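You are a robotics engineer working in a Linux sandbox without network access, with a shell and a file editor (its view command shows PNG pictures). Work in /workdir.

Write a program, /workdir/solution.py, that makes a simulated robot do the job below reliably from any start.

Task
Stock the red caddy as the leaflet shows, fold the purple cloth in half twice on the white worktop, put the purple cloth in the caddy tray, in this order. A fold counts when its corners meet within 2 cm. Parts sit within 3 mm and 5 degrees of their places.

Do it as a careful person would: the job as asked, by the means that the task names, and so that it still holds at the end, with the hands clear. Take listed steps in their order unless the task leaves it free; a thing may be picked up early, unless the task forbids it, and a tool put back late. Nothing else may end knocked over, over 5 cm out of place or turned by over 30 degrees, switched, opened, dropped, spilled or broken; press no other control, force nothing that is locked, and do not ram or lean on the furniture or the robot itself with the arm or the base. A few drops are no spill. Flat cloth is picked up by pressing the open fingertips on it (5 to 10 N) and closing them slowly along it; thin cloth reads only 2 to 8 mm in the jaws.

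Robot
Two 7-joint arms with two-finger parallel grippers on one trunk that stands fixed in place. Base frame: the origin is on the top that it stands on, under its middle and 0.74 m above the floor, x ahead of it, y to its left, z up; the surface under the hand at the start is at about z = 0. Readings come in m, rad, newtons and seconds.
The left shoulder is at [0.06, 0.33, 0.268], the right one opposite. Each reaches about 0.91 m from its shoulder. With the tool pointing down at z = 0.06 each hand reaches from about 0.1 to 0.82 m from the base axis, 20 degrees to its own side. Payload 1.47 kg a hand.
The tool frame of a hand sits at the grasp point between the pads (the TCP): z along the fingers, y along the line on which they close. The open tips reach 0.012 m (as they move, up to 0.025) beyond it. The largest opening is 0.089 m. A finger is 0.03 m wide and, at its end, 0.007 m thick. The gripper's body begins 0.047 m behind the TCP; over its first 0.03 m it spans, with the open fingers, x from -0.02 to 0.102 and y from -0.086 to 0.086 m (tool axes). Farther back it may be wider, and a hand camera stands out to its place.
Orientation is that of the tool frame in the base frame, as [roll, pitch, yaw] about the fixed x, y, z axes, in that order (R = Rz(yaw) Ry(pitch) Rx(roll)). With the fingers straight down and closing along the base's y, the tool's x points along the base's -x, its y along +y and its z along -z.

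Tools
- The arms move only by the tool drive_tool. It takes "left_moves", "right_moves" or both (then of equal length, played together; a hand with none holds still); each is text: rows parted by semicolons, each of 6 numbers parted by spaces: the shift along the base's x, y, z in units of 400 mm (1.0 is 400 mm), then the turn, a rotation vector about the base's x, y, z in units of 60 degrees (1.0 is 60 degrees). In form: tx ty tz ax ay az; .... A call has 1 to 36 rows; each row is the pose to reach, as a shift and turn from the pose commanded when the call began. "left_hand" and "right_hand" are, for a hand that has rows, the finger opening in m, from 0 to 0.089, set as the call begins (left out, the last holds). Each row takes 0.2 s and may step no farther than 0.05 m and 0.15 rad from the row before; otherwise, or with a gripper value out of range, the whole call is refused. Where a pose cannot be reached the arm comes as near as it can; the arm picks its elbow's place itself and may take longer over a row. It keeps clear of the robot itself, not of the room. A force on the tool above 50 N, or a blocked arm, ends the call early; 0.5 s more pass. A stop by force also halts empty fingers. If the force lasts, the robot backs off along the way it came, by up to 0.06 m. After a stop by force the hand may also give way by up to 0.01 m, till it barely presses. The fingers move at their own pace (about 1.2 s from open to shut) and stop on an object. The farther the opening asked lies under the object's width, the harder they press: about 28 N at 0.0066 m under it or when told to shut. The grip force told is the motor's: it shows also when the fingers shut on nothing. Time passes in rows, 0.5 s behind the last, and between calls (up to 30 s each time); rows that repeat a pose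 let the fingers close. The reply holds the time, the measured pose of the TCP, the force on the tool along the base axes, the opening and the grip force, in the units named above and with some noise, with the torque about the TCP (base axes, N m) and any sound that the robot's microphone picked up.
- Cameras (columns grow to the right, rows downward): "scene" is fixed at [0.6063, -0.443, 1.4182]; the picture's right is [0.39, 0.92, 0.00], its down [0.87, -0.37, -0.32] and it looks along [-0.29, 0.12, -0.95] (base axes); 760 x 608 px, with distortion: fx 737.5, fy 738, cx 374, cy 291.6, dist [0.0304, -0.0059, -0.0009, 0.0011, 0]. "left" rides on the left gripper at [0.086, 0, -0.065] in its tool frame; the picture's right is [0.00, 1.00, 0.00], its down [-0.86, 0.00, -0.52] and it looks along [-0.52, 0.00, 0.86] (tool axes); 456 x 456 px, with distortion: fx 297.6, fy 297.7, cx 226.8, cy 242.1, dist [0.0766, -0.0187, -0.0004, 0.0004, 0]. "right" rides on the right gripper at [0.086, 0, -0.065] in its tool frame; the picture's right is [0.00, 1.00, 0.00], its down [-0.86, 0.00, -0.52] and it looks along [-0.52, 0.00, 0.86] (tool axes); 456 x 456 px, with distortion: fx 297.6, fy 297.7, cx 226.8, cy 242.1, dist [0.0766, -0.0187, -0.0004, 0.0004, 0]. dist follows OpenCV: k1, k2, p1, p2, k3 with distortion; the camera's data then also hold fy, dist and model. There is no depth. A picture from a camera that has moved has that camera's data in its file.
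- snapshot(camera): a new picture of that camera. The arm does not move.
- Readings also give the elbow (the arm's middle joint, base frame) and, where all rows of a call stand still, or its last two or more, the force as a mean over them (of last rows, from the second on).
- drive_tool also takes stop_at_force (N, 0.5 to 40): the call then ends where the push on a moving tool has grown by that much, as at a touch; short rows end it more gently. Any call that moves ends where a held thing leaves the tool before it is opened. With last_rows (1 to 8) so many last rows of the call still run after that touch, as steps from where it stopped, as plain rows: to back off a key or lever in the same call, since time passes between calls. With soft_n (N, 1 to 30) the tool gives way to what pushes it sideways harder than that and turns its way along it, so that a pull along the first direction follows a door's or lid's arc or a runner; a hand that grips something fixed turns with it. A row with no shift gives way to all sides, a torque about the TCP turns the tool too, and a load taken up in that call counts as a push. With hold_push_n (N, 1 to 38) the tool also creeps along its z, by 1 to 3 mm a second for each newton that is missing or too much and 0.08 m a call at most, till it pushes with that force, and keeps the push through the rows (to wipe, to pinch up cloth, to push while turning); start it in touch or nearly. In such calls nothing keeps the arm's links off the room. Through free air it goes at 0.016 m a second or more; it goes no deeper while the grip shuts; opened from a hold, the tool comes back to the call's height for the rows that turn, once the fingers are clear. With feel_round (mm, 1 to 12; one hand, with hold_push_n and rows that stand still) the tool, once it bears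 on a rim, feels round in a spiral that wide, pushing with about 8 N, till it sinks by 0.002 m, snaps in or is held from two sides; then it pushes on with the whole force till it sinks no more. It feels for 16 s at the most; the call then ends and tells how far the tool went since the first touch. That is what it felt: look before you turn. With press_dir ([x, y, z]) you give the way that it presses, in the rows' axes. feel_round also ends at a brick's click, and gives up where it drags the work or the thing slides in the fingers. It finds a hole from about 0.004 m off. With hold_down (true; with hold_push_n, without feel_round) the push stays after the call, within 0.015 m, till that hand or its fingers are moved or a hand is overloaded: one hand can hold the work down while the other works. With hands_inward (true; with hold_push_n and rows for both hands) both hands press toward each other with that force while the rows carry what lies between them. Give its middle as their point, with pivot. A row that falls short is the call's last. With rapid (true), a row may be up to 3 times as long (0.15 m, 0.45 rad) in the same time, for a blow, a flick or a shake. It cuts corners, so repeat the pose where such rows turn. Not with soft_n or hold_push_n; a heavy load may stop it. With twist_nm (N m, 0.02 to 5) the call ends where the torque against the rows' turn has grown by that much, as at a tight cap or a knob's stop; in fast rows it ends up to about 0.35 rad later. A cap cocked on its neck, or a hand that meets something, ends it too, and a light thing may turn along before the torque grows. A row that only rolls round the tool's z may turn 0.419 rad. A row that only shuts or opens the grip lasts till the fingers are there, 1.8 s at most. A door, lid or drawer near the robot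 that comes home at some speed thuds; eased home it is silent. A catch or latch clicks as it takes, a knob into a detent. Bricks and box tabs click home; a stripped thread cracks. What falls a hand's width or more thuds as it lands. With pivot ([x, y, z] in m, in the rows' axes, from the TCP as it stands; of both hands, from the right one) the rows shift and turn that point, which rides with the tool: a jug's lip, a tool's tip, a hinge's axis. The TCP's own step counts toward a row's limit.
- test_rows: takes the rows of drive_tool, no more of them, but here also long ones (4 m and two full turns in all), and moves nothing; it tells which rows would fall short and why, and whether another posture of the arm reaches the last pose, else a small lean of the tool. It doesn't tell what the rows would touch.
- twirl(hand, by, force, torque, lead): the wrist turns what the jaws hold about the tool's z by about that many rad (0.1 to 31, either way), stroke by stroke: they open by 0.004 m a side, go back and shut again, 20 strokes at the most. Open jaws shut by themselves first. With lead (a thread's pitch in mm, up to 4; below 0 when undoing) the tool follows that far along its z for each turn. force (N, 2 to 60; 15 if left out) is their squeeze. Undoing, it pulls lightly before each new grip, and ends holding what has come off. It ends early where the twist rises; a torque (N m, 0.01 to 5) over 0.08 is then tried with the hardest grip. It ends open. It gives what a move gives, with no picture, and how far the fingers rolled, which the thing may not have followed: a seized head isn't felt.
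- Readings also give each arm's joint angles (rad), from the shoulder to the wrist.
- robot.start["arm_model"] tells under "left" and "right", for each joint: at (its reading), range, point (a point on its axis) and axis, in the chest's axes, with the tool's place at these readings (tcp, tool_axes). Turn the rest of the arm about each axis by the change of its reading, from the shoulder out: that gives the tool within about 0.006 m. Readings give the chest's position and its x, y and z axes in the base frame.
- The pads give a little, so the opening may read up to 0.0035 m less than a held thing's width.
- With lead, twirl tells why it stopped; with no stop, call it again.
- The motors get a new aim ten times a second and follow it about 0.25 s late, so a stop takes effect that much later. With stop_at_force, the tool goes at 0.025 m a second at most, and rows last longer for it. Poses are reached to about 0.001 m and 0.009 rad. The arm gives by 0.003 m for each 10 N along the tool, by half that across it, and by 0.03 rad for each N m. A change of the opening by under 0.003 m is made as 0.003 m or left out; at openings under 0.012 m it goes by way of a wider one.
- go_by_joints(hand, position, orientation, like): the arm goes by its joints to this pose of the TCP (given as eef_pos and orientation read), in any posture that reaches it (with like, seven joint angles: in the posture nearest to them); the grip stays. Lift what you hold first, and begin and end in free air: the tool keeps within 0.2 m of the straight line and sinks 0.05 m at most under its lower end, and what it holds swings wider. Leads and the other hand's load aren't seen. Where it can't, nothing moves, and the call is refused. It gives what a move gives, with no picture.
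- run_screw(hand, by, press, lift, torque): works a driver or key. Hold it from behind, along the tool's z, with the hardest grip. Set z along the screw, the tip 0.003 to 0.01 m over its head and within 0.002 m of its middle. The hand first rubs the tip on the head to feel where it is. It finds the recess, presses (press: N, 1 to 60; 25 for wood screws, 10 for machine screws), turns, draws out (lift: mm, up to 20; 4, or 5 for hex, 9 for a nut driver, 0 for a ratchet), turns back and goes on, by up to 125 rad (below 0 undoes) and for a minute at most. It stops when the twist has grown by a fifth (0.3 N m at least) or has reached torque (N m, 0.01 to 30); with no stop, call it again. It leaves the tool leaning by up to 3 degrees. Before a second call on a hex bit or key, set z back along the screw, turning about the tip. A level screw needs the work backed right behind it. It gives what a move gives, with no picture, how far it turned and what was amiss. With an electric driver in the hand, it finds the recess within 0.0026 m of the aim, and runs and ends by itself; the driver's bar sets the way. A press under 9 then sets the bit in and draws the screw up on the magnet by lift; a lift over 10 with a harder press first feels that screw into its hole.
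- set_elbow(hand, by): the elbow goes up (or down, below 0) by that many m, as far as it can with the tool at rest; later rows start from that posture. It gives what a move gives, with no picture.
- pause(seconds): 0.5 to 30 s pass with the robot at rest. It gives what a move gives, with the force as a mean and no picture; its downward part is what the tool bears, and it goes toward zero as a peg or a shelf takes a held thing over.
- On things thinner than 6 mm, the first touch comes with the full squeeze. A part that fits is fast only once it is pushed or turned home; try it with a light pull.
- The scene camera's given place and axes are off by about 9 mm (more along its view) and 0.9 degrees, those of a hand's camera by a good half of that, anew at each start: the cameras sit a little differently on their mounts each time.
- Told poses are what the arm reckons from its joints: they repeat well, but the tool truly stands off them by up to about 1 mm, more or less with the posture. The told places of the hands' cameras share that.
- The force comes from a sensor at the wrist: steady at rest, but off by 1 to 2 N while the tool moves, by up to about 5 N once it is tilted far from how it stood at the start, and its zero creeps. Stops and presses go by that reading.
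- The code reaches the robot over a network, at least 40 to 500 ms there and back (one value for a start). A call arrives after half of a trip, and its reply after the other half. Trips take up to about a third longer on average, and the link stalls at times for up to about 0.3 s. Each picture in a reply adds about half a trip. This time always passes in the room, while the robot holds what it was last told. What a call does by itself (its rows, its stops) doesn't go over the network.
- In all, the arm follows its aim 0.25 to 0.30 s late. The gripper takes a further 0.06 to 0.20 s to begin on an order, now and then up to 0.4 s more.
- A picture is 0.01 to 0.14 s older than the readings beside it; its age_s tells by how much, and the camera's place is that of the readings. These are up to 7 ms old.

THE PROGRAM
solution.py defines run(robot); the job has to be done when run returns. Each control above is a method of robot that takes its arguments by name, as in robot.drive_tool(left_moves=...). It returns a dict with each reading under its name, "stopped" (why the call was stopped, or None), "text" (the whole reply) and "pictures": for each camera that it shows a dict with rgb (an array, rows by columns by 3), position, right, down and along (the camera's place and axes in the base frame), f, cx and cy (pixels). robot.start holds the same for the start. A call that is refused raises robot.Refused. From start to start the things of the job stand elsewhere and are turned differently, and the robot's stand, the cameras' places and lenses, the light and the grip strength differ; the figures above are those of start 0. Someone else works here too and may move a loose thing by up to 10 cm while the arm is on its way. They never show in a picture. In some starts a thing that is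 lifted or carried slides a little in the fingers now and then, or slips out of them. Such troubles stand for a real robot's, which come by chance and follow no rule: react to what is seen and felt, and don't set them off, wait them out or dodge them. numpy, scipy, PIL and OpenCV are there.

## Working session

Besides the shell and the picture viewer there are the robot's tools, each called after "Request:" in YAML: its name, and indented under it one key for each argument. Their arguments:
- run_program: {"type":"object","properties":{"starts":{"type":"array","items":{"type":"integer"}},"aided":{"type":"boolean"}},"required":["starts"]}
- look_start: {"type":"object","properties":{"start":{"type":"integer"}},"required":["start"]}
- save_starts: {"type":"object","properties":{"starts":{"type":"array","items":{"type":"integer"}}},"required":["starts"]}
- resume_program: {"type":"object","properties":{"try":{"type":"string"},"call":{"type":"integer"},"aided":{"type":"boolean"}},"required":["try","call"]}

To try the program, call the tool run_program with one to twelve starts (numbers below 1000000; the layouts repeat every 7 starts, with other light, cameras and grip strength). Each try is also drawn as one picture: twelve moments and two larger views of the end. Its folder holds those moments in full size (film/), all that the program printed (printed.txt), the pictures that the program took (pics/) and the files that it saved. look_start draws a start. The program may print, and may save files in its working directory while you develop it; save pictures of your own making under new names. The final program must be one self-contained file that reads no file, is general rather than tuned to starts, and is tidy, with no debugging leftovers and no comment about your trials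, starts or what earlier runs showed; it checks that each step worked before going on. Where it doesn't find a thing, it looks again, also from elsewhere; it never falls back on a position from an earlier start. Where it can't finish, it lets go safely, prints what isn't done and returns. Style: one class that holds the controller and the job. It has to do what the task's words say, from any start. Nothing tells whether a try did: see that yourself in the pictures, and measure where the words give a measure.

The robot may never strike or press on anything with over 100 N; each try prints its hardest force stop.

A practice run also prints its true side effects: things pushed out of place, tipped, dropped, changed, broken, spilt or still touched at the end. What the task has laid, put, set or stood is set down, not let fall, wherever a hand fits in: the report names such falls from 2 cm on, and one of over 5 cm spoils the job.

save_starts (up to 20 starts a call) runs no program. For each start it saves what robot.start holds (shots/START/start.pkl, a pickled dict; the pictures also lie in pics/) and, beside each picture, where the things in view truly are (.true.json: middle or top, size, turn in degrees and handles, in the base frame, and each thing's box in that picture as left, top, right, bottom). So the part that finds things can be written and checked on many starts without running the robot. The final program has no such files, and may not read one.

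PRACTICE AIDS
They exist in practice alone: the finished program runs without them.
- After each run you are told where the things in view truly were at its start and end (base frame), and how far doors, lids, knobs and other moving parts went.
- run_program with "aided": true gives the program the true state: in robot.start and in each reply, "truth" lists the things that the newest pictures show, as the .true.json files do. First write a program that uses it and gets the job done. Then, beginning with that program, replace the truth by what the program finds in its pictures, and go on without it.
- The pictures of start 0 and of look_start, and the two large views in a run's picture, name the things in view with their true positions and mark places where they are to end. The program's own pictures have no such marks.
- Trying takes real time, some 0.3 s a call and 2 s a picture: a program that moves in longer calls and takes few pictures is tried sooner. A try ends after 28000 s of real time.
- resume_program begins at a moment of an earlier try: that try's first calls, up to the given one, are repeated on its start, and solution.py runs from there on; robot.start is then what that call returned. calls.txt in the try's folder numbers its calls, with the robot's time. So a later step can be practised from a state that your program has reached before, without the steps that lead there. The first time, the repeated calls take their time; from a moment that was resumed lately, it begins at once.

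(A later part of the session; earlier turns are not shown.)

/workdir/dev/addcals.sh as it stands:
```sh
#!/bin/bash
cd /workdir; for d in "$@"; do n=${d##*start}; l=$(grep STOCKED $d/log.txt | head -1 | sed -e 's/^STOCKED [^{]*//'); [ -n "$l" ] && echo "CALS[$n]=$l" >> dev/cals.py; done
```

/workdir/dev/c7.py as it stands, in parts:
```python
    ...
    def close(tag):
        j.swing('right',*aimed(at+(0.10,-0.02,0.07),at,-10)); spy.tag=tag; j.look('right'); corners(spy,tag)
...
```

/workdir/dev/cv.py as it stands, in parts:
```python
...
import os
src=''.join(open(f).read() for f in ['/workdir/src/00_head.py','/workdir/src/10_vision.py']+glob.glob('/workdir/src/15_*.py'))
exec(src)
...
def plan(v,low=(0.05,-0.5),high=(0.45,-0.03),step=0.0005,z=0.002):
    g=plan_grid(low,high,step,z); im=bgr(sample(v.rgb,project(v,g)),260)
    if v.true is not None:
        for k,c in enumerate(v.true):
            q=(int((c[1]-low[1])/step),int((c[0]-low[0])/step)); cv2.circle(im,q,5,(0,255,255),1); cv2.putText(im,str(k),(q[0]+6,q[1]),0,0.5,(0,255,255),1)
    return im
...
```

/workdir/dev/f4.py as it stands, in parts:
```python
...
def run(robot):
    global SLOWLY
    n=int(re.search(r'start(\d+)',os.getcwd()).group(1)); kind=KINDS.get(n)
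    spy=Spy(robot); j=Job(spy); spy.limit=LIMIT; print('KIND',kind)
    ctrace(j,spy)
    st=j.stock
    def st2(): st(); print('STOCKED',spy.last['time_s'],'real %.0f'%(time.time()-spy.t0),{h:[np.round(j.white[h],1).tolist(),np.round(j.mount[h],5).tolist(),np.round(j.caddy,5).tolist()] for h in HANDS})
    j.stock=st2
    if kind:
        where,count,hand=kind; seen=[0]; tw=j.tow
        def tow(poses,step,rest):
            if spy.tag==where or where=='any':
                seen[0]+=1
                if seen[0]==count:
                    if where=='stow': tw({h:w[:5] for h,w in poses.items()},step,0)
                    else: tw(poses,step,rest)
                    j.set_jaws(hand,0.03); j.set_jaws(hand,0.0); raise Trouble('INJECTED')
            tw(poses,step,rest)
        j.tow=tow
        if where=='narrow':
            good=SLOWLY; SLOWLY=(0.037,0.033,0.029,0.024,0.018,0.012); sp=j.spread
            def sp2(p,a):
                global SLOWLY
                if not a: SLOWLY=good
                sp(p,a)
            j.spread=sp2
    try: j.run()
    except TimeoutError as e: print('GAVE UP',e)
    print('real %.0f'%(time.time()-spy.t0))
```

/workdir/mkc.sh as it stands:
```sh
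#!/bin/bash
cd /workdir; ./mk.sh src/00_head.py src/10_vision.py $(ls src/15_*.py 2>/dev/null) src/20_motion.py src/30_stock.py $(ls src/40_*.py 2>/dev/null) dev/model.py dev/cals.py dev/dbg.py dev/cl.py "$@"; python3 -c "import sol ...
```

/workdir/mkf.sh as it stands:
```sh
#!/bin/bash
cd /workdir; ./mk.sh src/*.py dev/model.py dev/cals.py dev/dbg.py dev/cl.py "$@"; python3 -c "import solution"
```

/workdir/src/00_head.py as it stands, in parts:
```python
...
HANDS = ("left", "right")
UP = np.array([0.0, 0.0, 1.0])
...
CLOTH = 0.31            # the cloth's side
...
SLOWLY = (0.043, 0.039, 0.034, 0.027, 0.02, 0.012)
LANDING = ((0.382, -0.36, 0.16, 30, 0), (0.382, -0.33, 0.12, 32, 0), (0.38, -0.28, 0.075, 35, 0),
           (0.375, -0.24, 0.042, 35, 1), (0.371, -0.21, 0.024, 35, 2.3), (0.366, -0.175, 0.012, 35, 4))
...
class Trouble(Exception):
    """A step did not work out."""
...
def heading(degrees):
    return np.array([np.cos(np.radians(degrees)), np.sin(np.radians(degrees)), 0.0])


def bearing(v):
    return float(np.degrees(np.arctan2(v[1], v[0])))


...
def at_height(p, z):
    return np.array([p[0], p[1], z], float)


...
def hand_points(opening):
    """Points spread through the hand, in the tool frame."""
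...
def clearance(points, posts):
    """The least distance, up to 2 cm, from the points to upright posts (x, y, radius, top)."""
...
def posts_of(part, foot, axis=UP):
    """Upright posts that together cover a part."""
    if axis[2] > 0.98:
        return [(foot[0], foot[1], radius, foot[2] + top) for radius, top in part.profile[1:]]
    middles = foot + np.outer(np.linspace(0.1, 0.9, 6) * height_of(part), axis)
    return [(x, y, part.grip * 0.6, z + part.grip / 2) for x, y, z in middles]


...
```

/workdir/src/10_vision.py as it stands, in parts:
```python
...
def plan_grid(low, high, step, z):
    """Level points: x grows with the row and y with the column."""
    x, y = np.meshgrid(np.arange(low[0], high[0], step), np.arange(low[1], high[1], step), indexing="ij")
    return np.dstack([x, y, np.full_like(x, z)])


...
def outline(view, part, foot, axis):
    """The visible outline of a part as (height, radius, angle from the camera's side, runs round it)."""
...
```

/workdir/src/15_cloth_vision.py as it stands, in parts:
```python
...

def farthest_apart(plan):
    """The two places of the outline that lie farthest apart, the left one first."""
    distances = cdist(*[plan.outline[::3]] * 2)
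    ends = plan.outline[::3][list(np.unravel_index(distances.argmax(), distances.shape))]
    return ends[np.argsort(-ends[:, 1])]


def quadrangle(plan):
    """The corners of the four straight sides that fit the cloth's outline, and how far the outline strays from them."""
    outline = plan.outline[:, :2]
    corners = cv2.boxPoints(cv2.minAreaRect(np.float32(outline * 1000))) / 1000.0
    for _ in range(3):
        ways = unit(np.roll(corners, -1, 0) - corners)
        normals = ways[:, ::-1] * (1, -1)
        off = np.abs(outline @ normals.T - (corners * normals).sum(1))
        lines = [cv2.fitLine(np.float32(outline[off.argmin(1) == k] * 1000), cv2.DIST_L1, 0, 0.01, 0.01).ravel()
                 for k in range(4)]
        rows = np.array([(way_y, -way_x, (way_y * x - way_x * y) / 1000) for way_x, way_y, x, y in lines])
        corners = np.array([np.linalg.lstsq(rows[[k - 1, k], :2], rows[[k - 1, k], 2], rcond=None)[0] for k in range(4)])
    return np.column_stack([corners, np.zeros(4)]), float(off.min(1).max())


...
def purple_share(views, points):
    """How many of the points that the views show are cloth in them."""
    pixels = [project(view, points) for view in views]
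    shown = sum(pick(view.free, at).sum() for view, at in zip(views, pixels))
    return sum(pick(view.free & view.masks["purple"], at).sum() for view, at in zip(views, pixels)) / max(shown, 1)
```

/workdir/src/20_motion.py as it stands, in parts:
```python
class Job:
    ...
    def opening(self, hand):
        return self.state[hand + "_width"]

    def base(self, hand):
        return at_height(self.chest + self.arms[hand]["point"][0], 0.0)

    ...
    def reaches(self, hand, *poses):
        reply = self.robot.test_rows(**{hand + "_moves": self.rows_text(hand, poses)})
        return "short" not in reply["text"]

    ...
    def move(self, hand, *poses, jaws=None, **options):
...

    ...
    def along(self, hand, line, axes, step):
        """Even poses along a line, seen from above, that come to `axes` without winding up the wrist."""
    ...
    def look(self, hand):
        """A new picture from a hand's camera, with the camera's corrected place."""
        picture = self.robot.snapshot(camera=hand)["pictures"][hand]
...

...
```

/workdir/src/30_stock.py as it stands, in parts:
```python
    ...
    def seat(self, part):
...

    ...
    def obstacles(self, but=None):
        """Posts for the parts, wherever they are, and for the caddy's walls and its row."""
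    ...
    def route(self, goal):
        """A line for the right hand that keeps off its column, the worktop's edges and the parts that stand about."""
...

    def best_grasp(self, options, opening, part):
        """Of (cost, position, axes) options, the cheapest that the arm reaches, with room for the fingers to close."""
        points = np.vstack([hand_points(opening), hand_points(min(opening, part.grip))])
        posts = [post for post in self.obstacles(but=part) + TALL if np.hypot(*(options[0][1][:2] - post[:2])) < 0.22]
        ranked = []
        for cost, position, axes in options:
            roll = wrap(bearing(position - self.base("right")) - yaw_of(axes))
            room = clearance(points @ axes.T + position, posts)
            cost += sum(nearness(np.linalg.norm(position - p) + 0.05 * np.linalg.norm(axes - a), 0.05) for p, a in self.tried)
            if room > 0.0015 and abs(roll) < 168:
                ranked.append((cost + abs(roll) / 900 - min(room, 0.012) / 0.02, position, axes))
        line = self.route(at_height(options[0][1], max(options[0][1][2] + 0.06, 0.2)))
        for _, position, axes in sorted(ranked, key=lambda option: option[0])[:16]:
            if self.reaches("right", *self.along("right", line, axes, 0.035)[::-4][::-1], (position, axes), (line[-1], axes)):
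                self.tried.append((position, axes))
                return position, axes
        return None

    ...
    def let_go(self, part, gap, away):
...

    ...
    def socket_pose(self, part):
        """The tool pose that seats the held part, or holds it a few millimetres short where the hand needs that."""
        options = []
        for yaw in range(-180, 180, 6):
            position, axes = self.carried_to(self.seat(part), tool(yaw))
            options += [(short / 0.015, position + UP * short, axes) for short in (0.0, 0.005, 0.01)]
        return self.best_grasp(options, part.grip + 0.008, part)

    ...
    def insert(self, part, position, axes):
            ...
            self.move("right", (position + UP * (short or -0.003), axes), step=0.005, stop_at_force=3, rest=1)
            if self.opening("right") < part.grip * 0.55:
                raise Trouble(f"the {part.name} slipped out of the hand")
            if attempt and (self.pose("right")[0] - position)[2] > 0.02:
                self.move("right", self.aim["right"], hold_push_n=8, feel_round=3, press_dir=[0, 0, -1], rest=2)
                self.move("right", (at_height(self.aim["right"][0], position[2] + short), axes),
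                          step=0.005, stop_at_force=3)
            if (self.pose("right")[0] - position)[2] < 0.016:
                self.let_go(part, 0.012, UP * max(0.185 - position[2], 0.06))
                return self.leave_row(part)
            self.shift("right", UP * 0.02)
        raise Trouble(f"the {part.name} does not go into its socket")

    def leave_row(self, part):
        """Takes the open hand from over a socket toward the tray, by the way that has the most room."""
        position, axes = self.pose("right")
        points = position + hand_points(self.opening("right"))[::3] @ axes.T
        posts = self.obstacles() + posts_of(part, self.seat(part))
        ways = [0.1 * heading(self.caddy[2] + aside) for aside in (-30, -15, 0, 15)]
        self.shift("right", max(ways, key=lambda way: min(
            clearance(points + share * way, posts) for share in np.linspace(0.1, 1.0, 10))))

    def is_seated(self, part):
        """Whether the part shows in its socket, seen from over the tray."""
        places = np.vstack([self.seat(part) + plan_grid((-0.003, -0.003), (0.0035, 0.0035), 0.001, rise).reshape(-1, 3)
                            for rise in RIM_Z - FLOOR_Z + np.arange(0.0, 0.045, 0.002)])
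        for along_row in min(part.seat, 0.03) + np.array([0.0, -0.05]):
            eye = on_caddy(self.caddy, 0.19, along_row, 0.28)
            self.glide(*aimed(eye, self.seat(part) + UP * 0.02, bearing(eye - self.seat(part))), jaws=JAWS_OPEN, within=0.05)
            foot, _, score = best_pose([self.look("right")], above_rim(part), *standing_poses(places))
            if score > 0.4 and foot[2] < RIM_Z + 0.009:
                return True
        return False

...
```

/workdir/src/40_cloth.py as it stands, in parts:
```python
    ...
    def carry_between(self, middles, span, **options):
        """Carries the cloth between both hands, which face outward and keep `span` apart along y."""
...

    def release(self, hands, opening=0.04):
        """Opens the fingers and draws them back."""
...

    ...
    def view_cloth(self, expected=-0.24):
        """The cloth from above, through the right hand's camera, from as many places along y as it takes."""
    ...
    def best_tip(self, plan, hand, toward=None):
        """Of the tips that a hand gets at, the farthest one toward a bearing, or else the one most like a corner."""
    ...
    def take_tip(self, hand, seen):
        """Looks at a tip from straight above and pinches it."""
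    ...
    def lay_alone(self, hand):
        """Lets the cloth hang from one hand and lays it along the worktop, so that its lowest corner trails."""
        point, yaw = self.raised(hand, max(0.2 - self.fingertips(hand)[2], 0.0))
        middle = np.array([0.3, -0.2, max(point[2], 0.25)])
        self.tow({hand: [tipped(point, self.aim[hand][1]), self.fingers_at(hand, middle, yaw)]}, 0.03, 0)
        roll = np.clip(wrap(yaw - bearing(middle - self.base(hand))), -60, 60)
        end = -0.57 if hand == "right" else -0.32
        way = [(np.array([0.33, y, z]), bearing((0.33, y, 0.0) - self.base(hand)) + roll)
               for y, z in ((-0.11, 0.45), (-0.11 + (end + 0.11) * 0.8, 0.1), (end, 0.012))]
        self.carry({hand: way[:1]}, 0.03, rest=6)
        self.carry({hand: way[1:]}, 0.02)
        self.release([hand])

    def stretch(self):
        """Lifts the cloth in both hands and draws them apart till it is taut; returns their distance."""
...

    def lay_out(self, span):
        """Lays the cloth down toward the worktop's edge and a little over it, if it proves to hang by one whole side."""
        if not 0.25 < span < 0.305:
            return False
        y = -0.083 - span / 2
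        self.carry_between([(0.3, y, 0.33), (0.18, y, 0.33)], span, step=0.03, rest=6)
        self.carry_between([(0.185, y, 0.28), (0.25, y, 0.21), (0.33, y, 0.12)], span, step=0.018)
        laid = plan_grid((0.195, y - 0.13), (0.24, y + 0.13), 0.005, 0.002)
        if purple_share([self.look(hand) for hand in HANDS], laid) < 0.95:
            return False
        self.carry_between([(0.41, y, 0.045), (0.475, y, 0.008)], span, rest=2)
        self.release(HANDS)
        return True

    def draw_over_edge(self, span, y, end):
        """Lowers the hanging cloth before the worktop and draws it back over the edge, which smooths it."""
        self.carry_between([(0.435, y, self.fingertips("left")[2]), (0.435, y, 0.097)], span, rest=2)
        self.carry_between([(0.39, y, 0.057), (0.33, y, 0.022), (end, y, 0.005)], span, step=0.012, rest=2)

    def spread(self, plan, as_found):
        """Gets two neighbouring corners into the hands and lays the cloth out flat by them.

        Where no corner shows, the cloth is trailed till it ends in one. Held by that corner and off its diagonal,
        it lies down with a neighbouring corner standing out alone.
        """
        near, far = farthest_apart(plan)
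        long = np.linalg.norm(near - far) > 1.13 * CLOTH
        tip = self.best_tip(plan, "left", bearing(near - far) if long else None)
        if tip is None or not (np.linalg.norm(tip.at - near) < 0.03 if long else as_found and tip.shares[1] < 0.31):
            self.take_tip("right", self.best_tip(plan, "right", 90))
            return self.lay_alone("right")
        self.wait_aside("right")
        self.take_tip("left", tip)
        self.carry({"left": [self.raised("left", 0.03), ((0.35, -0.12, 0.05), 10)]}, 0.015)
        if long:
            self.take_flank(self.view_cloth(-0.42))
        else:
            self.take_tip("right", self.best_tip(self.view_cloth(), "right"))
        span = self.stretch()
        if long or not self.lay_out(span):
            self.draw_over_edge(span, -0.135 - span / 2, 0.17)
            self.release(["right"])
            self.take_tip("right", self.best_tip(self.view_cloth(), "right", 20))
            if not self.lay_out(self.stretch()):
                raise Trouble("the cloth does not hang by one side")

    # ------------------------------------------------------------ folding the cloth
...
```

View /workdir/v/a.png

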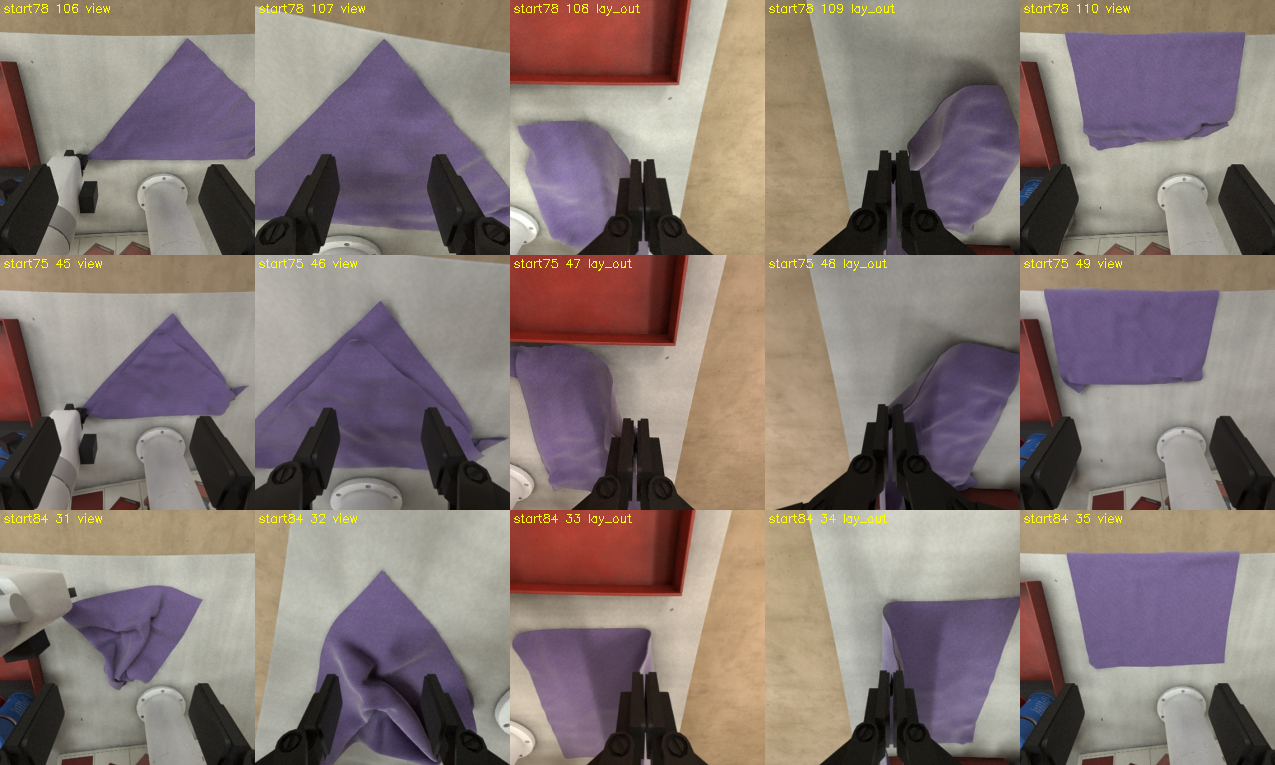

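```bash
cd /workdir && python3 - <<'EOF'
p='src/30_stock.py'; s=open(p).read()
a=s.index('    def leave_row(self'); b=s.index('    def is_seated(self')
s=s[:a]+'''    def leave_row(self, part):
        """Lets go of a seated part and takes the hand out toward the tray, rising no more than it must."""
        def room(way):
            spreads = (points + way[0] + share * way[1] - UP * 0.008 for share in np.linspace(0.1, 1.0, 10))
            return min(0.002, *(clearance(spread, posts) for spread in spreads))

        self.let_go(part, 0.012, UP * 0.035)
        position, axes = self.aim["right"]
        points = position + hand_points(self.opening("right"))[::3] @ axes.T
        posts = self.obstacles() + posts_of(part, self.seat(part))
        up, out = max(((UP * rise, 0.09 * heading(self.caddy[2] + aside))
                       for rise in np.arange(0.005, 0.06, 0.005) for aside in (0, 15, -15)), key=room)
        self.move("right", (position + up, axes), (position + up + out, axes), step=0.025)

'''+s[b:]
s=s.replace('''                self.let_go(part, 0.012, UP * max(0.185 - position[2], 0.06))
''','')
s=s.replace('''    def best_grasp(self, options, opening, part):
        """Of (cost, position, axes) options, the cheapest that the arm reaches, with room for the fingers to close."""''','''    def best_grasp(self, options, opening, part, aside=0.0):
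        """Of (cost, position, axes) options, the cheapest with room for the fingers that the arm gets to and from."""''')
s=s.replace('''        line = self.route(at_height(options[0][1], max(options[0][1][2] + 0.06, 0.2)))
        for _, position, axes in sorted(ranked, key=lambda option: option[0])[:16]:
            if self.reaches("right", *self.along("right", line, axes, 0.035)[::-4][::-1], (position, axes), (line[-1], axes)):
''','''        line = self.route(at_height(options[0][1] + aside, max(options[0][1][2] + 0.06, 0.2)))
        for _, position, axes in sorted(ranked, key=lambda option: option[0])[:16]:
            visit = [(at, axes) for at in (position + UP * 0.055, position, position + UP * 0.04, line[-1])]
            if self.reaches("right", *self.along("right", line, axes, 0.035)[::-4][::-1], *visit):
''')
s=s.replace('return self.best_grasp(options, part.grip + 0.008, part)','return self.best_grasp(options, part.grip + 0.008, part, 0.065 * heading(self.caddy[2]))')
open(p,'w').write(s)

p='src/15_cloth_vision.py'; s=open(p).read()
a=s.index('def farthest_apart'); b=s.index('def quadrangle')
s=s[:a]+s[b:]
open(p,'w').write(s)

p='src/40_cloth.py'; s=open(p).read()
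s=s.replace('''        end = -0.57 if hand == "right" else -0.32
        way = [(np.array([0.33, y, z]), bearing((0.33, y, 0.0) - self.base(hand)) + roll)
               for y, z in ((-0.11, 0.45), (-0.11 + (end + 0.11) * 0.8, 0.1), (end, 0.012))]
''','''        end = -0.68 if hand == "right" else -0.32
        way = [(np.array([0.31, y, z]), bearing((0.31, y, 0.0) - self.base(hand)) + roll)
               for y, z in ((-0.08, 0.44), (end / 2 - 0.02, 0.33), (end, 0.012))]
''')
a=s.index('    def lay_out(self'); b=s.index('    def draw_over_edge(self')
s=s[:a]+'''    def lay_out(self, span):
        """Lays the cloth down toward the worktop's edge and a little over it, if it proves to hang by one whole side."""
        y = -0.083 - span / 2
        way = [(x, y + DRIFT * share, z) for x, z, share in LAY]
        self.carry_between([(0.3, y, 0.33), way[0]], span, step=0.03, rest=6)
        self.carry_between(way[1:4], span, step=0.018)
        laid = plan_grid((LAY[2][0] - 0.055, y - 0.13), (LAY[2][0] - 0.01, y + 0.12), 0.005, 0.002)
        if purple_share([self.look(hand) for hand in HANDS], laid) < 0.95 and CHECK:
            return False
        self.carry_between(way[4:], span, rest=2)
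        self.release(HANDS)
        return True

'''+s[b:]
s=s.replace('''        near, far = farthest_apart(plan)
        long = np.linalg.norm(near - far) > 1.13 * CLOTH
        tip = self.best_tip(plan, "left", bearing(near - far) if long else None)
        if tip is None or not (np.linalg.norm(tip.at - near) < 0.03 if long else as_found and tip.shares[1] < 0.31):
''','''        tip = self.best_tip(plan, "left", None if as_found else 90)
        long = tip is not None and np.linalg.norm(plan.outline - tip.at, axis=1).max() > 1.2 * CLOTH > 1.2 * CLOTH * (tip.at[1] - plan.outline[:, 1].min() < 0.35)
        if tip is None or not (long or as_found and tip.shares[1] < 0.31):
''')
s=s.replace('''        long = tip is not None and np.linalg.norm(plan.outline - tip.at, axis=1).max() > 1.2 * CLOTH > 1.2 * CLOTH * (tip.at[1] - plan.outline[:, 1].min() < 0.35)
''','''        long = tip is not None and tip.at[1] - plan.outline[:, 1].min() > 1.2 * CLOTH
''')
s=s.replace('''        if long or not self.lay_out(span):
            self.draw_over_edge(span, -0.135 - span / 2, 0.17)
            self.release(["right"])
            self.take_tip("right", self.best_tip(self.view_cloth(), "right", 20))
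            if not self.lay_out(self.stretch()):
                raise Trouble("the cloth does not hang by one side")
''','''        if long or not (0.25 < span < 0.305 and self.lay_out(span)):
            self.draw_over_edge(span, -0.135 - span / 2, 0.17)
            self.release(["right"])
            self.take_tip("right", self.best_tip(self.view_cloth(), "right", 20))
            span = self.stretch()
            if not 0.25 < span < 0.305:
                raise Trouble("the cloth does not hang by one side")
            if MODE == "Y":
                self.draw_over_edge(span, -0.095 - span / 2, 0.215)
                return self.release(HANDS)
            self.draw_over_edge(span, -0.095 - span / 2, 0.23)
            self.carry_between([(0.27, -0.095 - span / 2, 0.25)], span, step=0.03)
            if not self.lay_out(span):
                raise Trouble("the cloth does not hang by one side")
''')
open(p,'w').write(s)
p='src/00_head.py'; s=open(p).read()
s=s.replace('LANDING = (','''MODE = "X"
CHECK = True
DRIFT = 0.0
LAY = ((0.18, 0.33, 0), (0.185, 0.28, 0), (0.25, 0.21, 0.25), (0.33, 0.12, 0.55), (0.41, 0.045, 0.8), (0.475, 0.008, 1))
LANDING = (''')
open(p,'w').write(s)
EOF
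cat > dev/p4.py <<'EOF'
import os,re
LIMIT=2300
KINDS={86:('lay_out',2,'left'),87:('stretch',3,'right'),88:('fold_first',2,'left'),89:('fold_first',1,'right'),90:('lay_out',1,'right'),91:('stretch',2,'left')}
KINDS.update({n:('stow',1,'right') for n in range(92,98)})
_m=re.search(r'start(\d+)',os.getcwd()); _n=int(_m.group(1)) if _m else 0
MODE='XY'[_n%2]
DRIFT=[-0.012,-0.024,-0.036][_n%3]
if _n%4<2 or _n<92: LAY=((0.165,0.33,0),(0.175,0.30,0),(0.265,0.225,0.25),(0.34,0.135,0.55),(0.42,0.05,0.8),(0.495,0.008,1))
EOF
sed -i "s/print('KIND',kind)/print('KIND',kind,MODE,DRIFT,LAY[0][0])/" dev/f4.py
./mkf.sh dev/p4.py dev/f4.py
```

```text
(no output)
```

Request:
run_program:
  starts: [86,87,88,89,90,91,92,93,94,95,96,97]
  aided: true

```text
start 86: the program ran to its end; ended at 856 s after 451 calls; force stops 0; side effects: wiping cloth on the floor; picture: runs/074_start86/film.png
truly, at the start (base frame, m): cleaner can middle [0.177, -0.435, 0.067], turned 121.0 degrees; dye can middle [0.081, -0.662, 0.067], turned 121.0 degrees; developer can middle [0.086, -0.477, 0.067], turned 155.0 degrees; pocket lamp middle [0.163, -0.543, 0.052], turned 89.0 degrees; marking crayon middle [0.228, -0.609, 0.043], turned 125.0 degrees; purple cloth middle [0.227, -0.266, 0.019], its own corners [[0.198, -0.319, 0.001], [0.143, -0.22, 0.001], [0.334, -0.243, 0.001], [0.223, -0.389, 0.002]], 28% lying open; white worktop top [0.044, -0.24, 0.0], turned 90.0 degrees; caddy tray top [0.255, 0.095, 0.004], turned 90.0 degrees; clipboard middle [-0.148, -0.73, 0.009], turned 94.0 degrees
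truly, at the end (base frame, m): cleaner can middle [0.109, -0.003, 0.071], turned 160.0 degrees; dye can middle [0.109, 0.058, 0.071], turned -69.0 degrees; developer can middle [0.108, 0.157, 0.071], turned -80.0 degrees; pocket lamp middle [0.108, 0.108, 0.056], turned -123.0 degrees; marking crayon middle [0.107, 0.205, 0.047], turned 107.0 degrees; purple cloth middle [0.346, -0.073, -0.733], its own corners [[0.159, -0.19, -0.737], [0.437, -0.14, -0.739], [0.515, 0.071, -0.73], [0.261, -0.037, -0.73]], 50% lying open; white worktop top [0.044, -0.24, 0.0], turned 90.0 degrees; caddy tray top [0.255, 0.095, 0.004], turned 90.0 degrees

start 87: the program ran to its end; ended at 1309 s after 641 calls; force stops 0; side effects: wiping cloth is still touched; picture: runs/074_start87/film.png
truly, at the start (base frame, m): cleaner can middle [0.204, -0.557, 0.067], turned 148.0 degrees; dye can middle [0.108, -0.674, 0.067], turned 88.0 degrees; developer can middle [0.174, -0.39, 0.067], turned 120.0 degrees; pocket lamp middle [0.205, -0.682, 0.052], turned 96.0 degrees; marking crayon middle [0.367, -0.449, 0.043], turned 64.0 degrees; purple cloth middle [0.227, -0.266, 0.019], its own corners [[0.198, -0.319, 0.001], [0.143, -0.22, 0.001], [0.334, -0.242, 0.001], [0.223, -0.389, 0.002]], 28% lying open; white worktop top [0.044, -0.24, 0.0], turned 90.0 degrees; caddy tray top [0.254, 0.095, 0.004], turned 90.0 degrees; clipboard middle [-0.148, -0.73, 0.009], turned 94.0 degrees; red caddy middle [0.217, 0.095, 0.021], turned 90.0 degrees
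truly, at the end (base frame, m): cleaner can middle [0.108, -0.003, 0.071], turned -135.0 degrees; dye can middle [0.108, 0.058, 0.071], turned -111.0 degrees; developer can middle [0.108, 0.158, 0.071], turned -144.0 degrees; pocket lamp middle [0.108, 0.108, 0.056], turned -108.0 degrees; marking crayon middle [0.107, 0.205, 0.047], turned -143.0 degrees; purple cloth middle [0.221, -0.373, 0.005], its own corners [[0.17, -0.142, 0.019], [0.361, -0.369, 0.022], [0.234, -0.51, 0.01], [0.337, -0.401, 0.003]], 48% lying open; white worktop top [0.044, -0.24, 0.0], turned 90.0 degrees; caddy tray top [0.255, 0.095, 0.004], turned 90.0 degrees; red caddy middle [0.217, 0.095, 0.021], turned 90.0 degrees; leaflet middle [-0.182, -0.207, 0.133], turned 82.0 degrees; clipboard middle [-0.148, -0.73, 0.009], turned 94.0 degrees

start 88: the program ran to its end; ended at 1469 s after 805 calls; force stops 0; side effects: wiping cloth is still touched; picture: runs/074_start88/film.png
truly, at the start (base frame, m): cleaner can middle [0.342, -0.459, 0.067], turned 99.0 degrees; dye can middle [0.081, -0.7, 0.067], turned 114.0 degrees; developer can middle [0.011, -0.541, 0.067], turned 148.0 degrees; pocket lamp middle [0.145, -0.571, 0.052], turned 84.0 degrees; marking crayon middle [0.195, -0.607, 0.043], turned 69.0 degrees; purple cloth middle [0.227, -0.266, 0.019], its own corners [[0.198, -0.319, 0.001], [0.143, -0.22, 0.001], [0.334, -0.242, 0.001], [0.223, -0.389, 0.002]], 28% lying open; white worktop top [0.044, -0.24, 0.0], turned 90.0 degrees; caddy tray top [0.254, 0.095, 0.004], turned 90.0 degrees; clipboard middle [-0.148, -0.73, 0.009], turned 94.0 degrees; red caddy middle [0.217, 0.095, 0.021], turned 90.0 degrees
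truly, at the end (base frame, m): cleaner can middle [0.109, -0.003, 0.071], turned -82.0 degrees; dye can middle [0.108, 0.058, 0.071], turned -76.0 degrees; developer can middle [0.107, 0.156, 0.071], turned -43.0 degrees; pocket lamp middle [0.108, 0.107, 0.056], turned -125.0 degrees; marking crayon middle [0.108, 0.204, 0.047], turned 97.0 degrees; purple cloth middle [0.302, -0.1, 0.36], its own corners [[0.304, -0.069, 0.368], [0.325, -0.136, 0.204], [0.322, -0.039, 0.372], [0.306, -0.051, 0.297]], 14% lying open; caddy tray top [0.255, 0.095, 0.004], turned 90.0 degrees

start 89: the program ran to its end; ended at 1415 s after 789 calls; force stops 0; side effects: wiping cloth is still touched; picture: runs/074_start89/film.png
truly, at the start (base frame, m): cleaner can middle [0.207, -0.451, 0.067], turned 92.0 degrees; dye can middle [0.094, -0.624, 0.067], turned 150.0 degrees; developer can middle [0.216, -0.559, 0.067], turned 143.0 degrees; pocket lamp middle [0.243, -0.643, 0.052], turned 64.0 degrees; marking crayon middle [0.339, -0.518, 0.043], turned 58.0 degrees; purple cloth middle [0.227, -0.266, 0.019], its own corners [[0.198, -0.319, 0.001], [0.143, -0.22, 0.001], [0.334, -0.242, 0.001], [0.223, -0.389, 0.002]], 28% lying open; caddy tray top [0.254, 0.095, 0.004], turned 90.0 degrees; red caddy middle [0.217, 0.095, 0.021], turned 90.0 degrees; clipboard middle [-0.148, -0.73, 0.009], turned 94.0 degrees
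truly, at the end (base frame, m): cleaner can middle [0.107, -0.005, 0.071], turned 148.0 degrees; dye can middle [0.108, 0.058, 0.071], turned 131.0 degrees; developer can middle [0.107, 0.157, 0.071], turned -81.0 degrees; pocket lamp middle [0.108, 0.108, 0.056], turned -122.0 degrees; marking crayon middle [0.108, 0.204, 0.047], turned 15.0 degrees; purple cloth middle [0.283, -0.222, 0.143], its own corners [[0.324, -0.283, 0.002], [0.302, -0.157, 0.08], [0.332, -0.162, 0.194], [0.341, -0.183, 0.118]], 14% lying open; white worktop top [0.044, -0.24, 0.0], turned 90.0 degrees; caddy tray top [0.254, 0.095, 0.004], turned 90.0 degrees; red caddy middle [0.217, 0.095, 0.021], turned 90.0 degrees

start 90: the program ran to its end; ended at 1053 s after 554 calls; force stops 0; side effects: wiping cloth is still touched; picture: runs/074_start90/film.png
truly, at the start (base frame, m): cleaner can middle [0.228, -0.463, 0.067], turned 131.0 degrees; dye can middle [0.075, -0.676, 0.067], turned 136.0 degrees; developer can middle [0.033, -0.518, 0.067], turned 167.0 degrees; pocket lamp middle [0.115, -0.518, 0.052], turned 96.0 degrees; marking crayon middle [0.355, -0.521, 0.043], turned 116.0 degrees; purple cloth middle [0.227, -0.266, 0.019], its own corners [[0.198, -0.319, 0.001], [0.143, -0.22, 0.001], [0.334, -0.242, 0.001], [0.223, -0.389, 0.002]], 28% lying open; white worktop top [0.044, -0.24, 0.0], turned 90.0 degrees; caddy tray top [0.254, 0.095, 0.004], turned 90.0 degrees; clipboard middle [-0.148, -0.73, 0.009], turned 94.0 degrees; red caddy middle [0.217, 0.095, 0.021], turned 90.0 degrees
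truly, at the end (base frame, m): cleaner can middle [0.107, -0.004, 0.071], turned -173.0 degrees; dye can middle [0.108, 0.058, 0.071], turned -53.0 degrees; developer can middle [0.107, 0.158, 0.071], turned -27.0 degrees; pocket lamp middle [0.107, 0.108, 0.056], turned -107.0 degrees; marking crayon middle [0.108, 0.204, 0.047], turned 66.0 degrees; purple cloth middle [0.293, -0.523, 0.009], its own corners [[0.316, -0.662, 0.03], [0.324, -0.487, 0.015], [0.3, -0.333, 0.003], [0.321, -0.445, 0.031]], 34% lying open; white worktop top [0.044, -0.24, 0.0], turned 90.0 degrees; caddy tray top [0.255, 0.095, 0.004], turned 90.0 degrees

start 91: the program ran to its end; ended at 1347 s after 755 calls; force stops 0; side effects: wiping cloth is still touched; picture: runs/074_start91/film.png
truly, at the start (base frame, m): cleaner can middle [0.195, -0.527, 0.067], turned 83.0 degrees; dye can middle [0.066, -0.681, 0.067], turned 103.0 degrees; developer can middle [0.158, -0.412, 0.067], turned 142.0 degrees; pocket lamp middle [0.324, -0.622, 0.052], turned 75.0 degrees; marking crayon middle [0.267, -0.491, 0.043], turned 96.0 degrees; purple cloth middle [0.227, -0.266, 0.019], its own corners [[0.198, -0.319, 0.001], [0.143, -0.22, 0.001], [0.334, -0.243, 0.001], [0.223, -0.389, 0.002]], 28% lying open; white worktop top [0.044, -0.24, 0.0], turned 90.0 degrees; caddy tray top [0.255, 0.095, 0.004], turned 90.0 degrees; red caddy middle [0.217, 0.095, 0.021], turned 90.0 degrees; clipboard middle [-0.148, -0.73, 0.009], turned 94.0 degrees
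truly, at the end (base frame, m): cleaner can middle [0.107, -0.004, 0.071], turned 156.0 degrees; dye can middle [0.108, 0.057, 0.071], turned -84.0 degrees; developer can middle [0.107, 0.156, 0.071], turned -106.0 degrees; pocket lamp middle [0.107, 0.108, 0.056], turned -153.0 degrees; marking crayon middle [0.107, 0.205, 0.047], turned -88.0 degrees; purple cloth middle [0.308, -0.471, 0.019], its own corners [[0.32, -0.317, 0.006], [0.255, -0.436, 0.001], [0.321, -0.631, 0.083], [0.281, -0.457, 0.001]], 29% lying open; white worktop top [0.044, -0.24, 0.0], turned 90.0 degrees; caddy tray top [0.255, 0.095, 0.004], turned 90.0 degrees

start 92: the program ran to its end; ended at 1425 s after 734 calls; force stops 0; side effects: none; picture: runs/074_start92/film.png
truly, at the start (base frame, m): cleaner can middle [0.162, -0.429, 0.067], turned 122.0 degrees; dye can middle [0.072, -0.643, 0.067], turned 143.0 degrees; developer can middle [-0.009, -0.491, 0.067], turned 146.0 degrees; pocket lamp middle [0.207, -0.605, 0.052], turned 119.0 degrees; marking crayon middle [0.259, -0.405, 0.043], turned 79.0 degrees; purple cloth middle [0.227, -0.266, 0.019], its own corners [[0.198, -0.319, 0.001], [0.143, -0.22, 0.001], [0.334, -0.242, 0.001], [0.223, -0.389, 0.002]], 28% lying open; white worktop top [0.044, -0.24, 0.0], turned 90.0 degrees; caddy tray top [0.254, 0.095, 0.004], turned 90.0 degrees; red caddy middle [0.217, 0.095, 0.021], turned 90.0 degrees; clipboard middle [-0.148, -0.73, 0.009], turned 94.0 degrees
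truly, at the end (base frame, m): cleaner can middle [0.108, -0.003, 0.071], turned 178.0 degrees; dye can middle [0.107, 0.057, 0.071], turned -46.0 degrees; developer can middle [0.107, 0.157, 0.071], turned -63.0 degrees; pocket lamp middle [0.107, 0.107, 0.056], turned -96.0 degrees; marking crayon middle [0.108, 0.205, 0.047], turned 24.0 degrees; purple cloth middle [0.334, -0.484, 0.008], its own corners [[0.327, -0.489, 0.002], [0.317, -0.681, 0.007], [0.339, -0.43, 0.001], [0.346, -0.271, 0.002]], 58% lying open; white worktop top [0.044, -0.24, 0.0], turned 90.0 degrees; caddy tray top [0.255, 0.095, 0.004], turned 90.0 degrees

start 93: the program ran to its end; ended at 1513 s after 701 calls; force stops 0; side effects: wiping cloth is still touched; picture: runs/074_start93/film.png
truly, at the start (base frame, m): cleaner can middle [0.177, -0.435, 0.067], turned 121.0 degrees; dye can middle [0.082, -0.662, 0.067], turned 121.0 degrees; developer can middle [0.086, -0.477, 0.067], turned 155.0 degrees; pocket lamp middle [0.163, -0.543, 0.052], turned 89.0 degrees; marking crayon middle [0.228, -0.609, 0.043], turned 125.0 degrees; purple cloth middle [0.227, -0.266, 0.019], its own corners [[0.198, -0.319, 0.001], [0.143, -0.22, 0.001], [0.334, -0.242, 0.001], [0.223, -0.389, 0.002]], 28% lying open; white worktop top [0.044, -0.24, 0.0], turned 90.0 degrees; caddy tray top [0.254, 0.095, 0.004], turned 90.0 degrees; red caddy middle [0.217, 0.095, 0.021], turned 90.0 degrees; clipboard middle [-0.148, -0.73, 0.009], turned 94.0 degrees
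truly, at the end (base frame, m): cleaner can middle [0.108, -0.002, 0.071], turned 160.0 degrees; dye can middle [0.107, 0.059, 0.071], turned -25.0 degrees; developer can middle [0.108, 0.158, 0.071], turned 121.0 degrees; pocket lamp middle [0.107, 0.109, 0.056], turned -82.0 degrees; marking crayon middle [0.108, 0.204, 0.047], turned 113.0 degrees; purple cloth middle [0.332, -0.488, 0.019], its own corners [[0.304, -0.594, 0.071], [0.271, -0.485, 0.019], [0.381, -0.311, 0.002], [0.404, -0.419, 0.015]], 31% lying open; white worktop top [0.044, -0.24, 0.0], turned 90.0 degrees; caddy tray top [0.254, 0.095, 0.004], turned 90.0 degrees

start 94: the program ran to its end; ended at 1230 s after 547 calls; force stops 0; side effects: none; picture: runs/074_start94/film.png
truly, at the start (base frame, m): cleaner can middle [0.204, -0.557, 0.067], turned 148.0 degrees; dye can middle [0.108, -0.674, 0.067], turned 88.0 degrees; developer can middle [0.174, -0.39, 0.067], turned 120.0 degrees; pocket lamp middle [0.205, -0.682, 0.052], turned 96.0 degrees; marking crayon middle [0.367, -0.449, 0.043], turned 64.0 degrees; purple cloth middle [0.227, -0.266, 0.019], its own corners [[0.198, -0.319, 0.001], [0.143, -0.22, 0.001], [0.334, -0.242, 0.001], [0.223, -0.389, 0.002]], 28% lying open; white worktop top [0.044, -0.24, 0.0], turned 90.0 degrees; caddy tray top [0.254, 0.095, 0.004], turned 90.0 degrees; clipboard middle [-0.148, -0.73, 0.009], turned 94.0 degrees; red caddy middle [0.217, 0.095, 0.021], turned 90.0 degrees
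truly, at the end (base frame, m): cleaner can middle [0.107, -0.004, 0.071], turned -136.0 degrees; dye can middle [0.107, 0.057, 0.071], turned -114.0 degrees; developer can middle [0.108, 0.158, 0.071], turned -138.0 degrees; pocket lamp middle [0.109, 0.108, 0.056], turned -107.0 degrees; marking crayon middle [0.108, 0.205, 0.047], turned 1.0 degrees; purple cloth middle [0.312, -0.482, 0.008], its own corners [[0.282, -0.472, 0.002], [0.339, -0.297, 0.001], [0.331, -0.529, 0.008], [0.323, -0.695, 0.011]], 56% lying open; white worktop top [0.044, -0.24, 0.0], turned 90.0 degrees; caddy tray top [0.255, 0.095, 0.004], turned 90.0 degrees

start 95: the program ran to its end; ended at 1382 s after 647 calls; force stops 0; side effects: wiping cloth is still touched; picture: runs/074_start95/film.png
truly, at the start (base frame, m): cleaner can middle [0.342, -0.459, 0.067], turned 99.0 degrees; dye can middle [0.081, -0.7, 0.067], turned 114.0 degrees; developer can middle [0.011, -0.541, 0.067], turned 148.0 degrees; pocket lamp middle [0.145, -0.571, 0.052], turned 84.0 degrees; marking crayon middle [0.195, -0.607, 0.043], turned 69.0 degrees; purple cloth middle [0.227, -0.266, 0.019], its own corners [[0.198, -0.319, 0.001], [0.143, -0.22, 0.001], [0.334, -0.243, 0.001], [0.223, -0.389, 0.002]], 28% lying open; white worktop top [0.044, -0.24, 0.0], turned 90.0 degrees; caddy tray top [0.255, 0.095, 0.004], turned 90.0 degrees; clipboard middle [-0.148, -0.73, 0.009], turned 94.0 degrees; red caddy middle [0.217, 0.095, 0.021], turned 90.0 degrees
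truly, at the end (base frame, m): cleaner can middle [0.107, -0.002, 0.071], turned 141.0 degrees; dye can middle [0.107, 0.059, 0.071], turned -76.0 degrees; developer can middle [0.107, 0.158, 0.071], turned -25.0 degrees; pocket lamp middle [0.108, 0.108, 0.056], turned -122.0 degrees; marking crayon middle [0.107, 0.206, 0.047], turned 54.0 degrees; purple cloth middle [0.263, -0.477, 0.017], its own corners [[0.321, -0.627, 0.055], [0.248, -0.367, 0.023], [0.332, -0.308, 0.031], [0.287, -0.552, 0.001]], 33% lying open; white worktop top [0.044, -0.24, 0.0], turned 90.0 degrees; caddy tray top [0.255, 0.095, 0.004], turned 90.0 degrees

start 96: the program ran to its end; ended at 1395 s after 677 calls; force stops 0; side effects: wiping cloth is still touched; picture: runs/074_start96/film.png
truly, at the start (base frame, m): cleaner can middle [0.207, -0.451, 0.067], turned 92.0 degrees; dye can middle [0.094, -0.624, 0.067], turned 150.0 degrees; developer can middle [0.216, -0.559, 0.067], turned 142.0 degrees; pocket lamp middle [0.242, -0.643, 0.052], turned 64.0 degrees; marking crayon middle [0.339, -0.518, 0.043], turned 58.0 degrees; purple cloth middle [0.227, -0.266, 0.019], its own corners [[0.198, -0.319, 0.001], [0.143, -0.22, 0.001], [0.334, -0.243, 0.001], [0.223, -0.389, 0.002]], 28% lying open; white worktop top [0.044, -0.24, 0.0], turned 90.0 degrees; caddy tray top [0.255, 0.095, 0.004], turned 90.0 degrees; red caddy middle [0.217, 0.095, 0.021], turned 90.0 degrees; clipboard middle [-0.148, -0.73, 0.009], turned 94.0 degrees
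truly, at the end (base frame, m): cleaner can middle [0.108, -0.003, 0.071], turned 143.0 degrees; dye can middle [0.108, 0.058, 0.071], turned -48.0 degrees; developer can middle [0.107, 0.157, 0.071], turned -76.0 degrees; pocket lamp middle [0.107, 0.107, 0.056], turned -152.0 degrees; marking crayon middle [0.108, 0.204, 0.047], turned 24.0 degrees; purple cloth middle [0.278, -0.236, 0.119], its own corners [[0.347, -0.185, 0.192], [0.303, -0.193, 0.248], [0.377, -0.208, 0.011], [0.306, -0.34, 0.006]], 18% lying open; white worktop top [0.044, -0.24, 0.0], turned 90.0 degrees; caddy tray top [0.255, 0.095, 0.004], turned 90.0 degrees; red caddy middle [0.217, 0.095, 0.021], turned 90.0 degrees

start 97: the program ran to its end; ended at 1501 s after 830 calls; force stops 0; side effects: wiping cloth is still touched; picture: runs/074_start97/film.png
truly, at the start (base frame, m): cleaner can middle [0.228, -0.463, 0.067], turned 131.0 degrees; dye can middle [0.075, -0.676, 0.067], turned 136.0 degrees; developer can middle [0.033, -0.518, 0.067], turned 167.0 degrees; pocket lamp middle [0.115, -0.518, 0.052], turned 96.0 degrees; marking crayon middle [0.355, -0.521, 0.043], turned 116.0 degrees; purple cloth middle [0.227, -0.266, 0.019], its own corners [[0.198, -0.319, 0.001], [0.143, -0.22, 0.001], [0.334, -0.242, 0.001], [0.223, -0.389, 0.002]], 28% lying open; caddy tray top [0.254, 0.095, 0.004], turned 90.0 degrees; clipboard middle [-0.148, -0.73, 0.009], turned 94.0 degrees; red caddy middle [0.217, 0.095, 0.021], turned 90.0 degrees
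truly, at the end (base frame, m): cleaner can middle [0.107, -0.002, 0.071], turned -174.0 degrees; dye can middle [0.107, 0.058, 0.071], turned -52.0 degrees; developer can middle [0.108, 0.158, 0.071], turned -31.0 degrees; pocket lamp middle [0.109, 0.108, 0.056], turned -107.0 degrees; marking crayon middle [0.107, 0.204, 0.047], turned 69.0 degrees; purple cloth middle [0.297, -0.611, 0.011], its own corners [[0.281, -0.438, 0.014], [0.333, -0.596, 0.026], [0.344, -0.594, 0.039], [0.296, -0.544, 0.027]], 25% lying open; caddy tray top [0.254, 0.095, 0.004], turned 90.0 degrees
```

```bash
cd /workdir; python3 dev/sum.py runs/074_*; dev/addcals.sh runs/074_*
```

```text
start86 ('lay_out', 2, 'left') X -0.036 0.165 !slip !the developer can slipped out of t SHORT SHORT !the right hand could not get to it SHORT SHORT STOCKED357 span286 !INJECTED trail flank span343 span265 outT trail trail flank span324 span243 !does not hang by one side Giving up real 1465
start87 ('stretch', 3, 'right') Y -0.012 0.165 !slip SHORT !the right hand could not get to it SHORT SHORT STOCKED357 !INJECTED trail trail trail trail trail trail !is not where it was trail trail trail trail trail trail trail trail flank span370 GAVE UP d real 2319
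start88 ('fold_first', 2, 'left') X -0.024 0.165 !slip !the cleaner can did not get over i !slip !slip !slip !slip REFUSED !the crayon was not between the fin STOCKED709 span275 outT !INJECTED trail trail trail trail trail trail trail trail trail trail !could not be pinched GAVE UP d real 2307
start89 ('fold_first', 1, 'right') Y -0.036 0.165 !the dye can did not get over its s !stopped in row 22 (right hand): th STOCKED370 span286 outT !INJECTED trail trail SHORT !the hands could not carry all the  SHORT trail trail SHORT !the hands could not carry all the  SHORT trail trail trail trail SHORT !the hands could not carry all the  SHORT trail trail REFUSED !the left hand can't get over the c REFUSED !the left hand can't get over the c REFUSED !the left hand can't get over the c trail trail trail trail GAVE UP d real 2311
start90 ('lay_out', 1, 'right') X -0.012 0.165 STOCKED227 span295 !INJECTED trail trail trail flank span349 span265 outT trail REFUSED !the left hand can't get over the c flank span361 span237 !does not hang by one side trail trail trail trail trail GAVE UP d real 2305
start91 ('stretch', 2, 'left') Y -0.024 0.165 !slip !slip STOCKED334 !INJECTED trail trail trail trail trail trail trail trail trail REFUSED !the left hand can't get over the c REFUSED !the left hand can't get over the c REFUSED !the left hand can't get over the c REFUSED !the left hand can't get over the c REFUSED !the left hand can't get over the c REFUSED !the left hand can't get over the c flank span363 span253 trail trail trail trail GAVE UP d real 2319
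start92 ('stow', 1, 'right') X -0.036 0.165 STOCKED234 span275 outT first(8) w3.7/3.7 second(30) trail SHORT !the hands could not carry all the  SHORT SHORT trail trail trail trail trail flank span346 span259 outF !does not hang by one side trail trail !could not be pinched trail trail trail trail REFUSED !the left hand can't get over the c REFUSED !the left hand can't get over the c REFUSED !the left hand can't get over the c REFUSED !the left hand can't get over the c GAVE UP d real 2300
start93 ('stow', 1, 'right') Y -0.012 0.165 !slip !slip !stopped in row 24 (right hand): th STOCKED524 span269 outT first(7) w6.7/4.3 second(16) !INJECTED trail trail flank span295 span271 trail trail trail REFUSED !the left hand can't get over the c flank span319 span265 trail GAVE UP d real 2316
start94 ('stow', 1, 'right') X -0.024 0.18 STOCKED272 span282 outT first(5) w4.4/3.2 second(15) !INJECTED trail trail flank span348 span246 !does not hang by one side trail flank span373 span265 outT trail trail REFUSED !the left hand can't get over the c REFUSED !the left hand can't get over the c GAVE UP d real 2301
start95 ('stow', 1, 'right') Y -0.036 0.18 STOCKED263 span275 outT first(6) w4.9/4.9 second(17) !INJECTED trail trail trail trail trail flank span325 span265 trail trail trail trail trail trail trail GAVE UP d real 2314
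start96 ('stow', 1, 'right') X -0.012 0.165 STOCKED249 span278 outT first(8) w2.7/4.2 second(73) trail trail trail trail trail trail trail trail trail trail trail trail trail trail !could not be pinched trail GAVE UP d real 2312
start97 ('stow', 1, 'right') Y -0.024 0.165 STOCKED245 span269 outT first(5) REFUSED !the right hand can't get over the  REFUSED !the right hand can't get over the  w6.9/3.6 second(21) !INJECTED trail trail REFUSED !the left hand can't get over the c REFUSED !the left hand can't get over the c REFUSED !the left hand can't get over the c REFUSED !the left hand can't get over the c REFUSED !the left hand can't get over the c REFUSED !the left hand can't get over the c trail trail trail flank span343 span246 !does not hang by one side trail trail trail trail trail !could not be pinched !is not where it was !could not be pinched GAVE UP d real 2304
```

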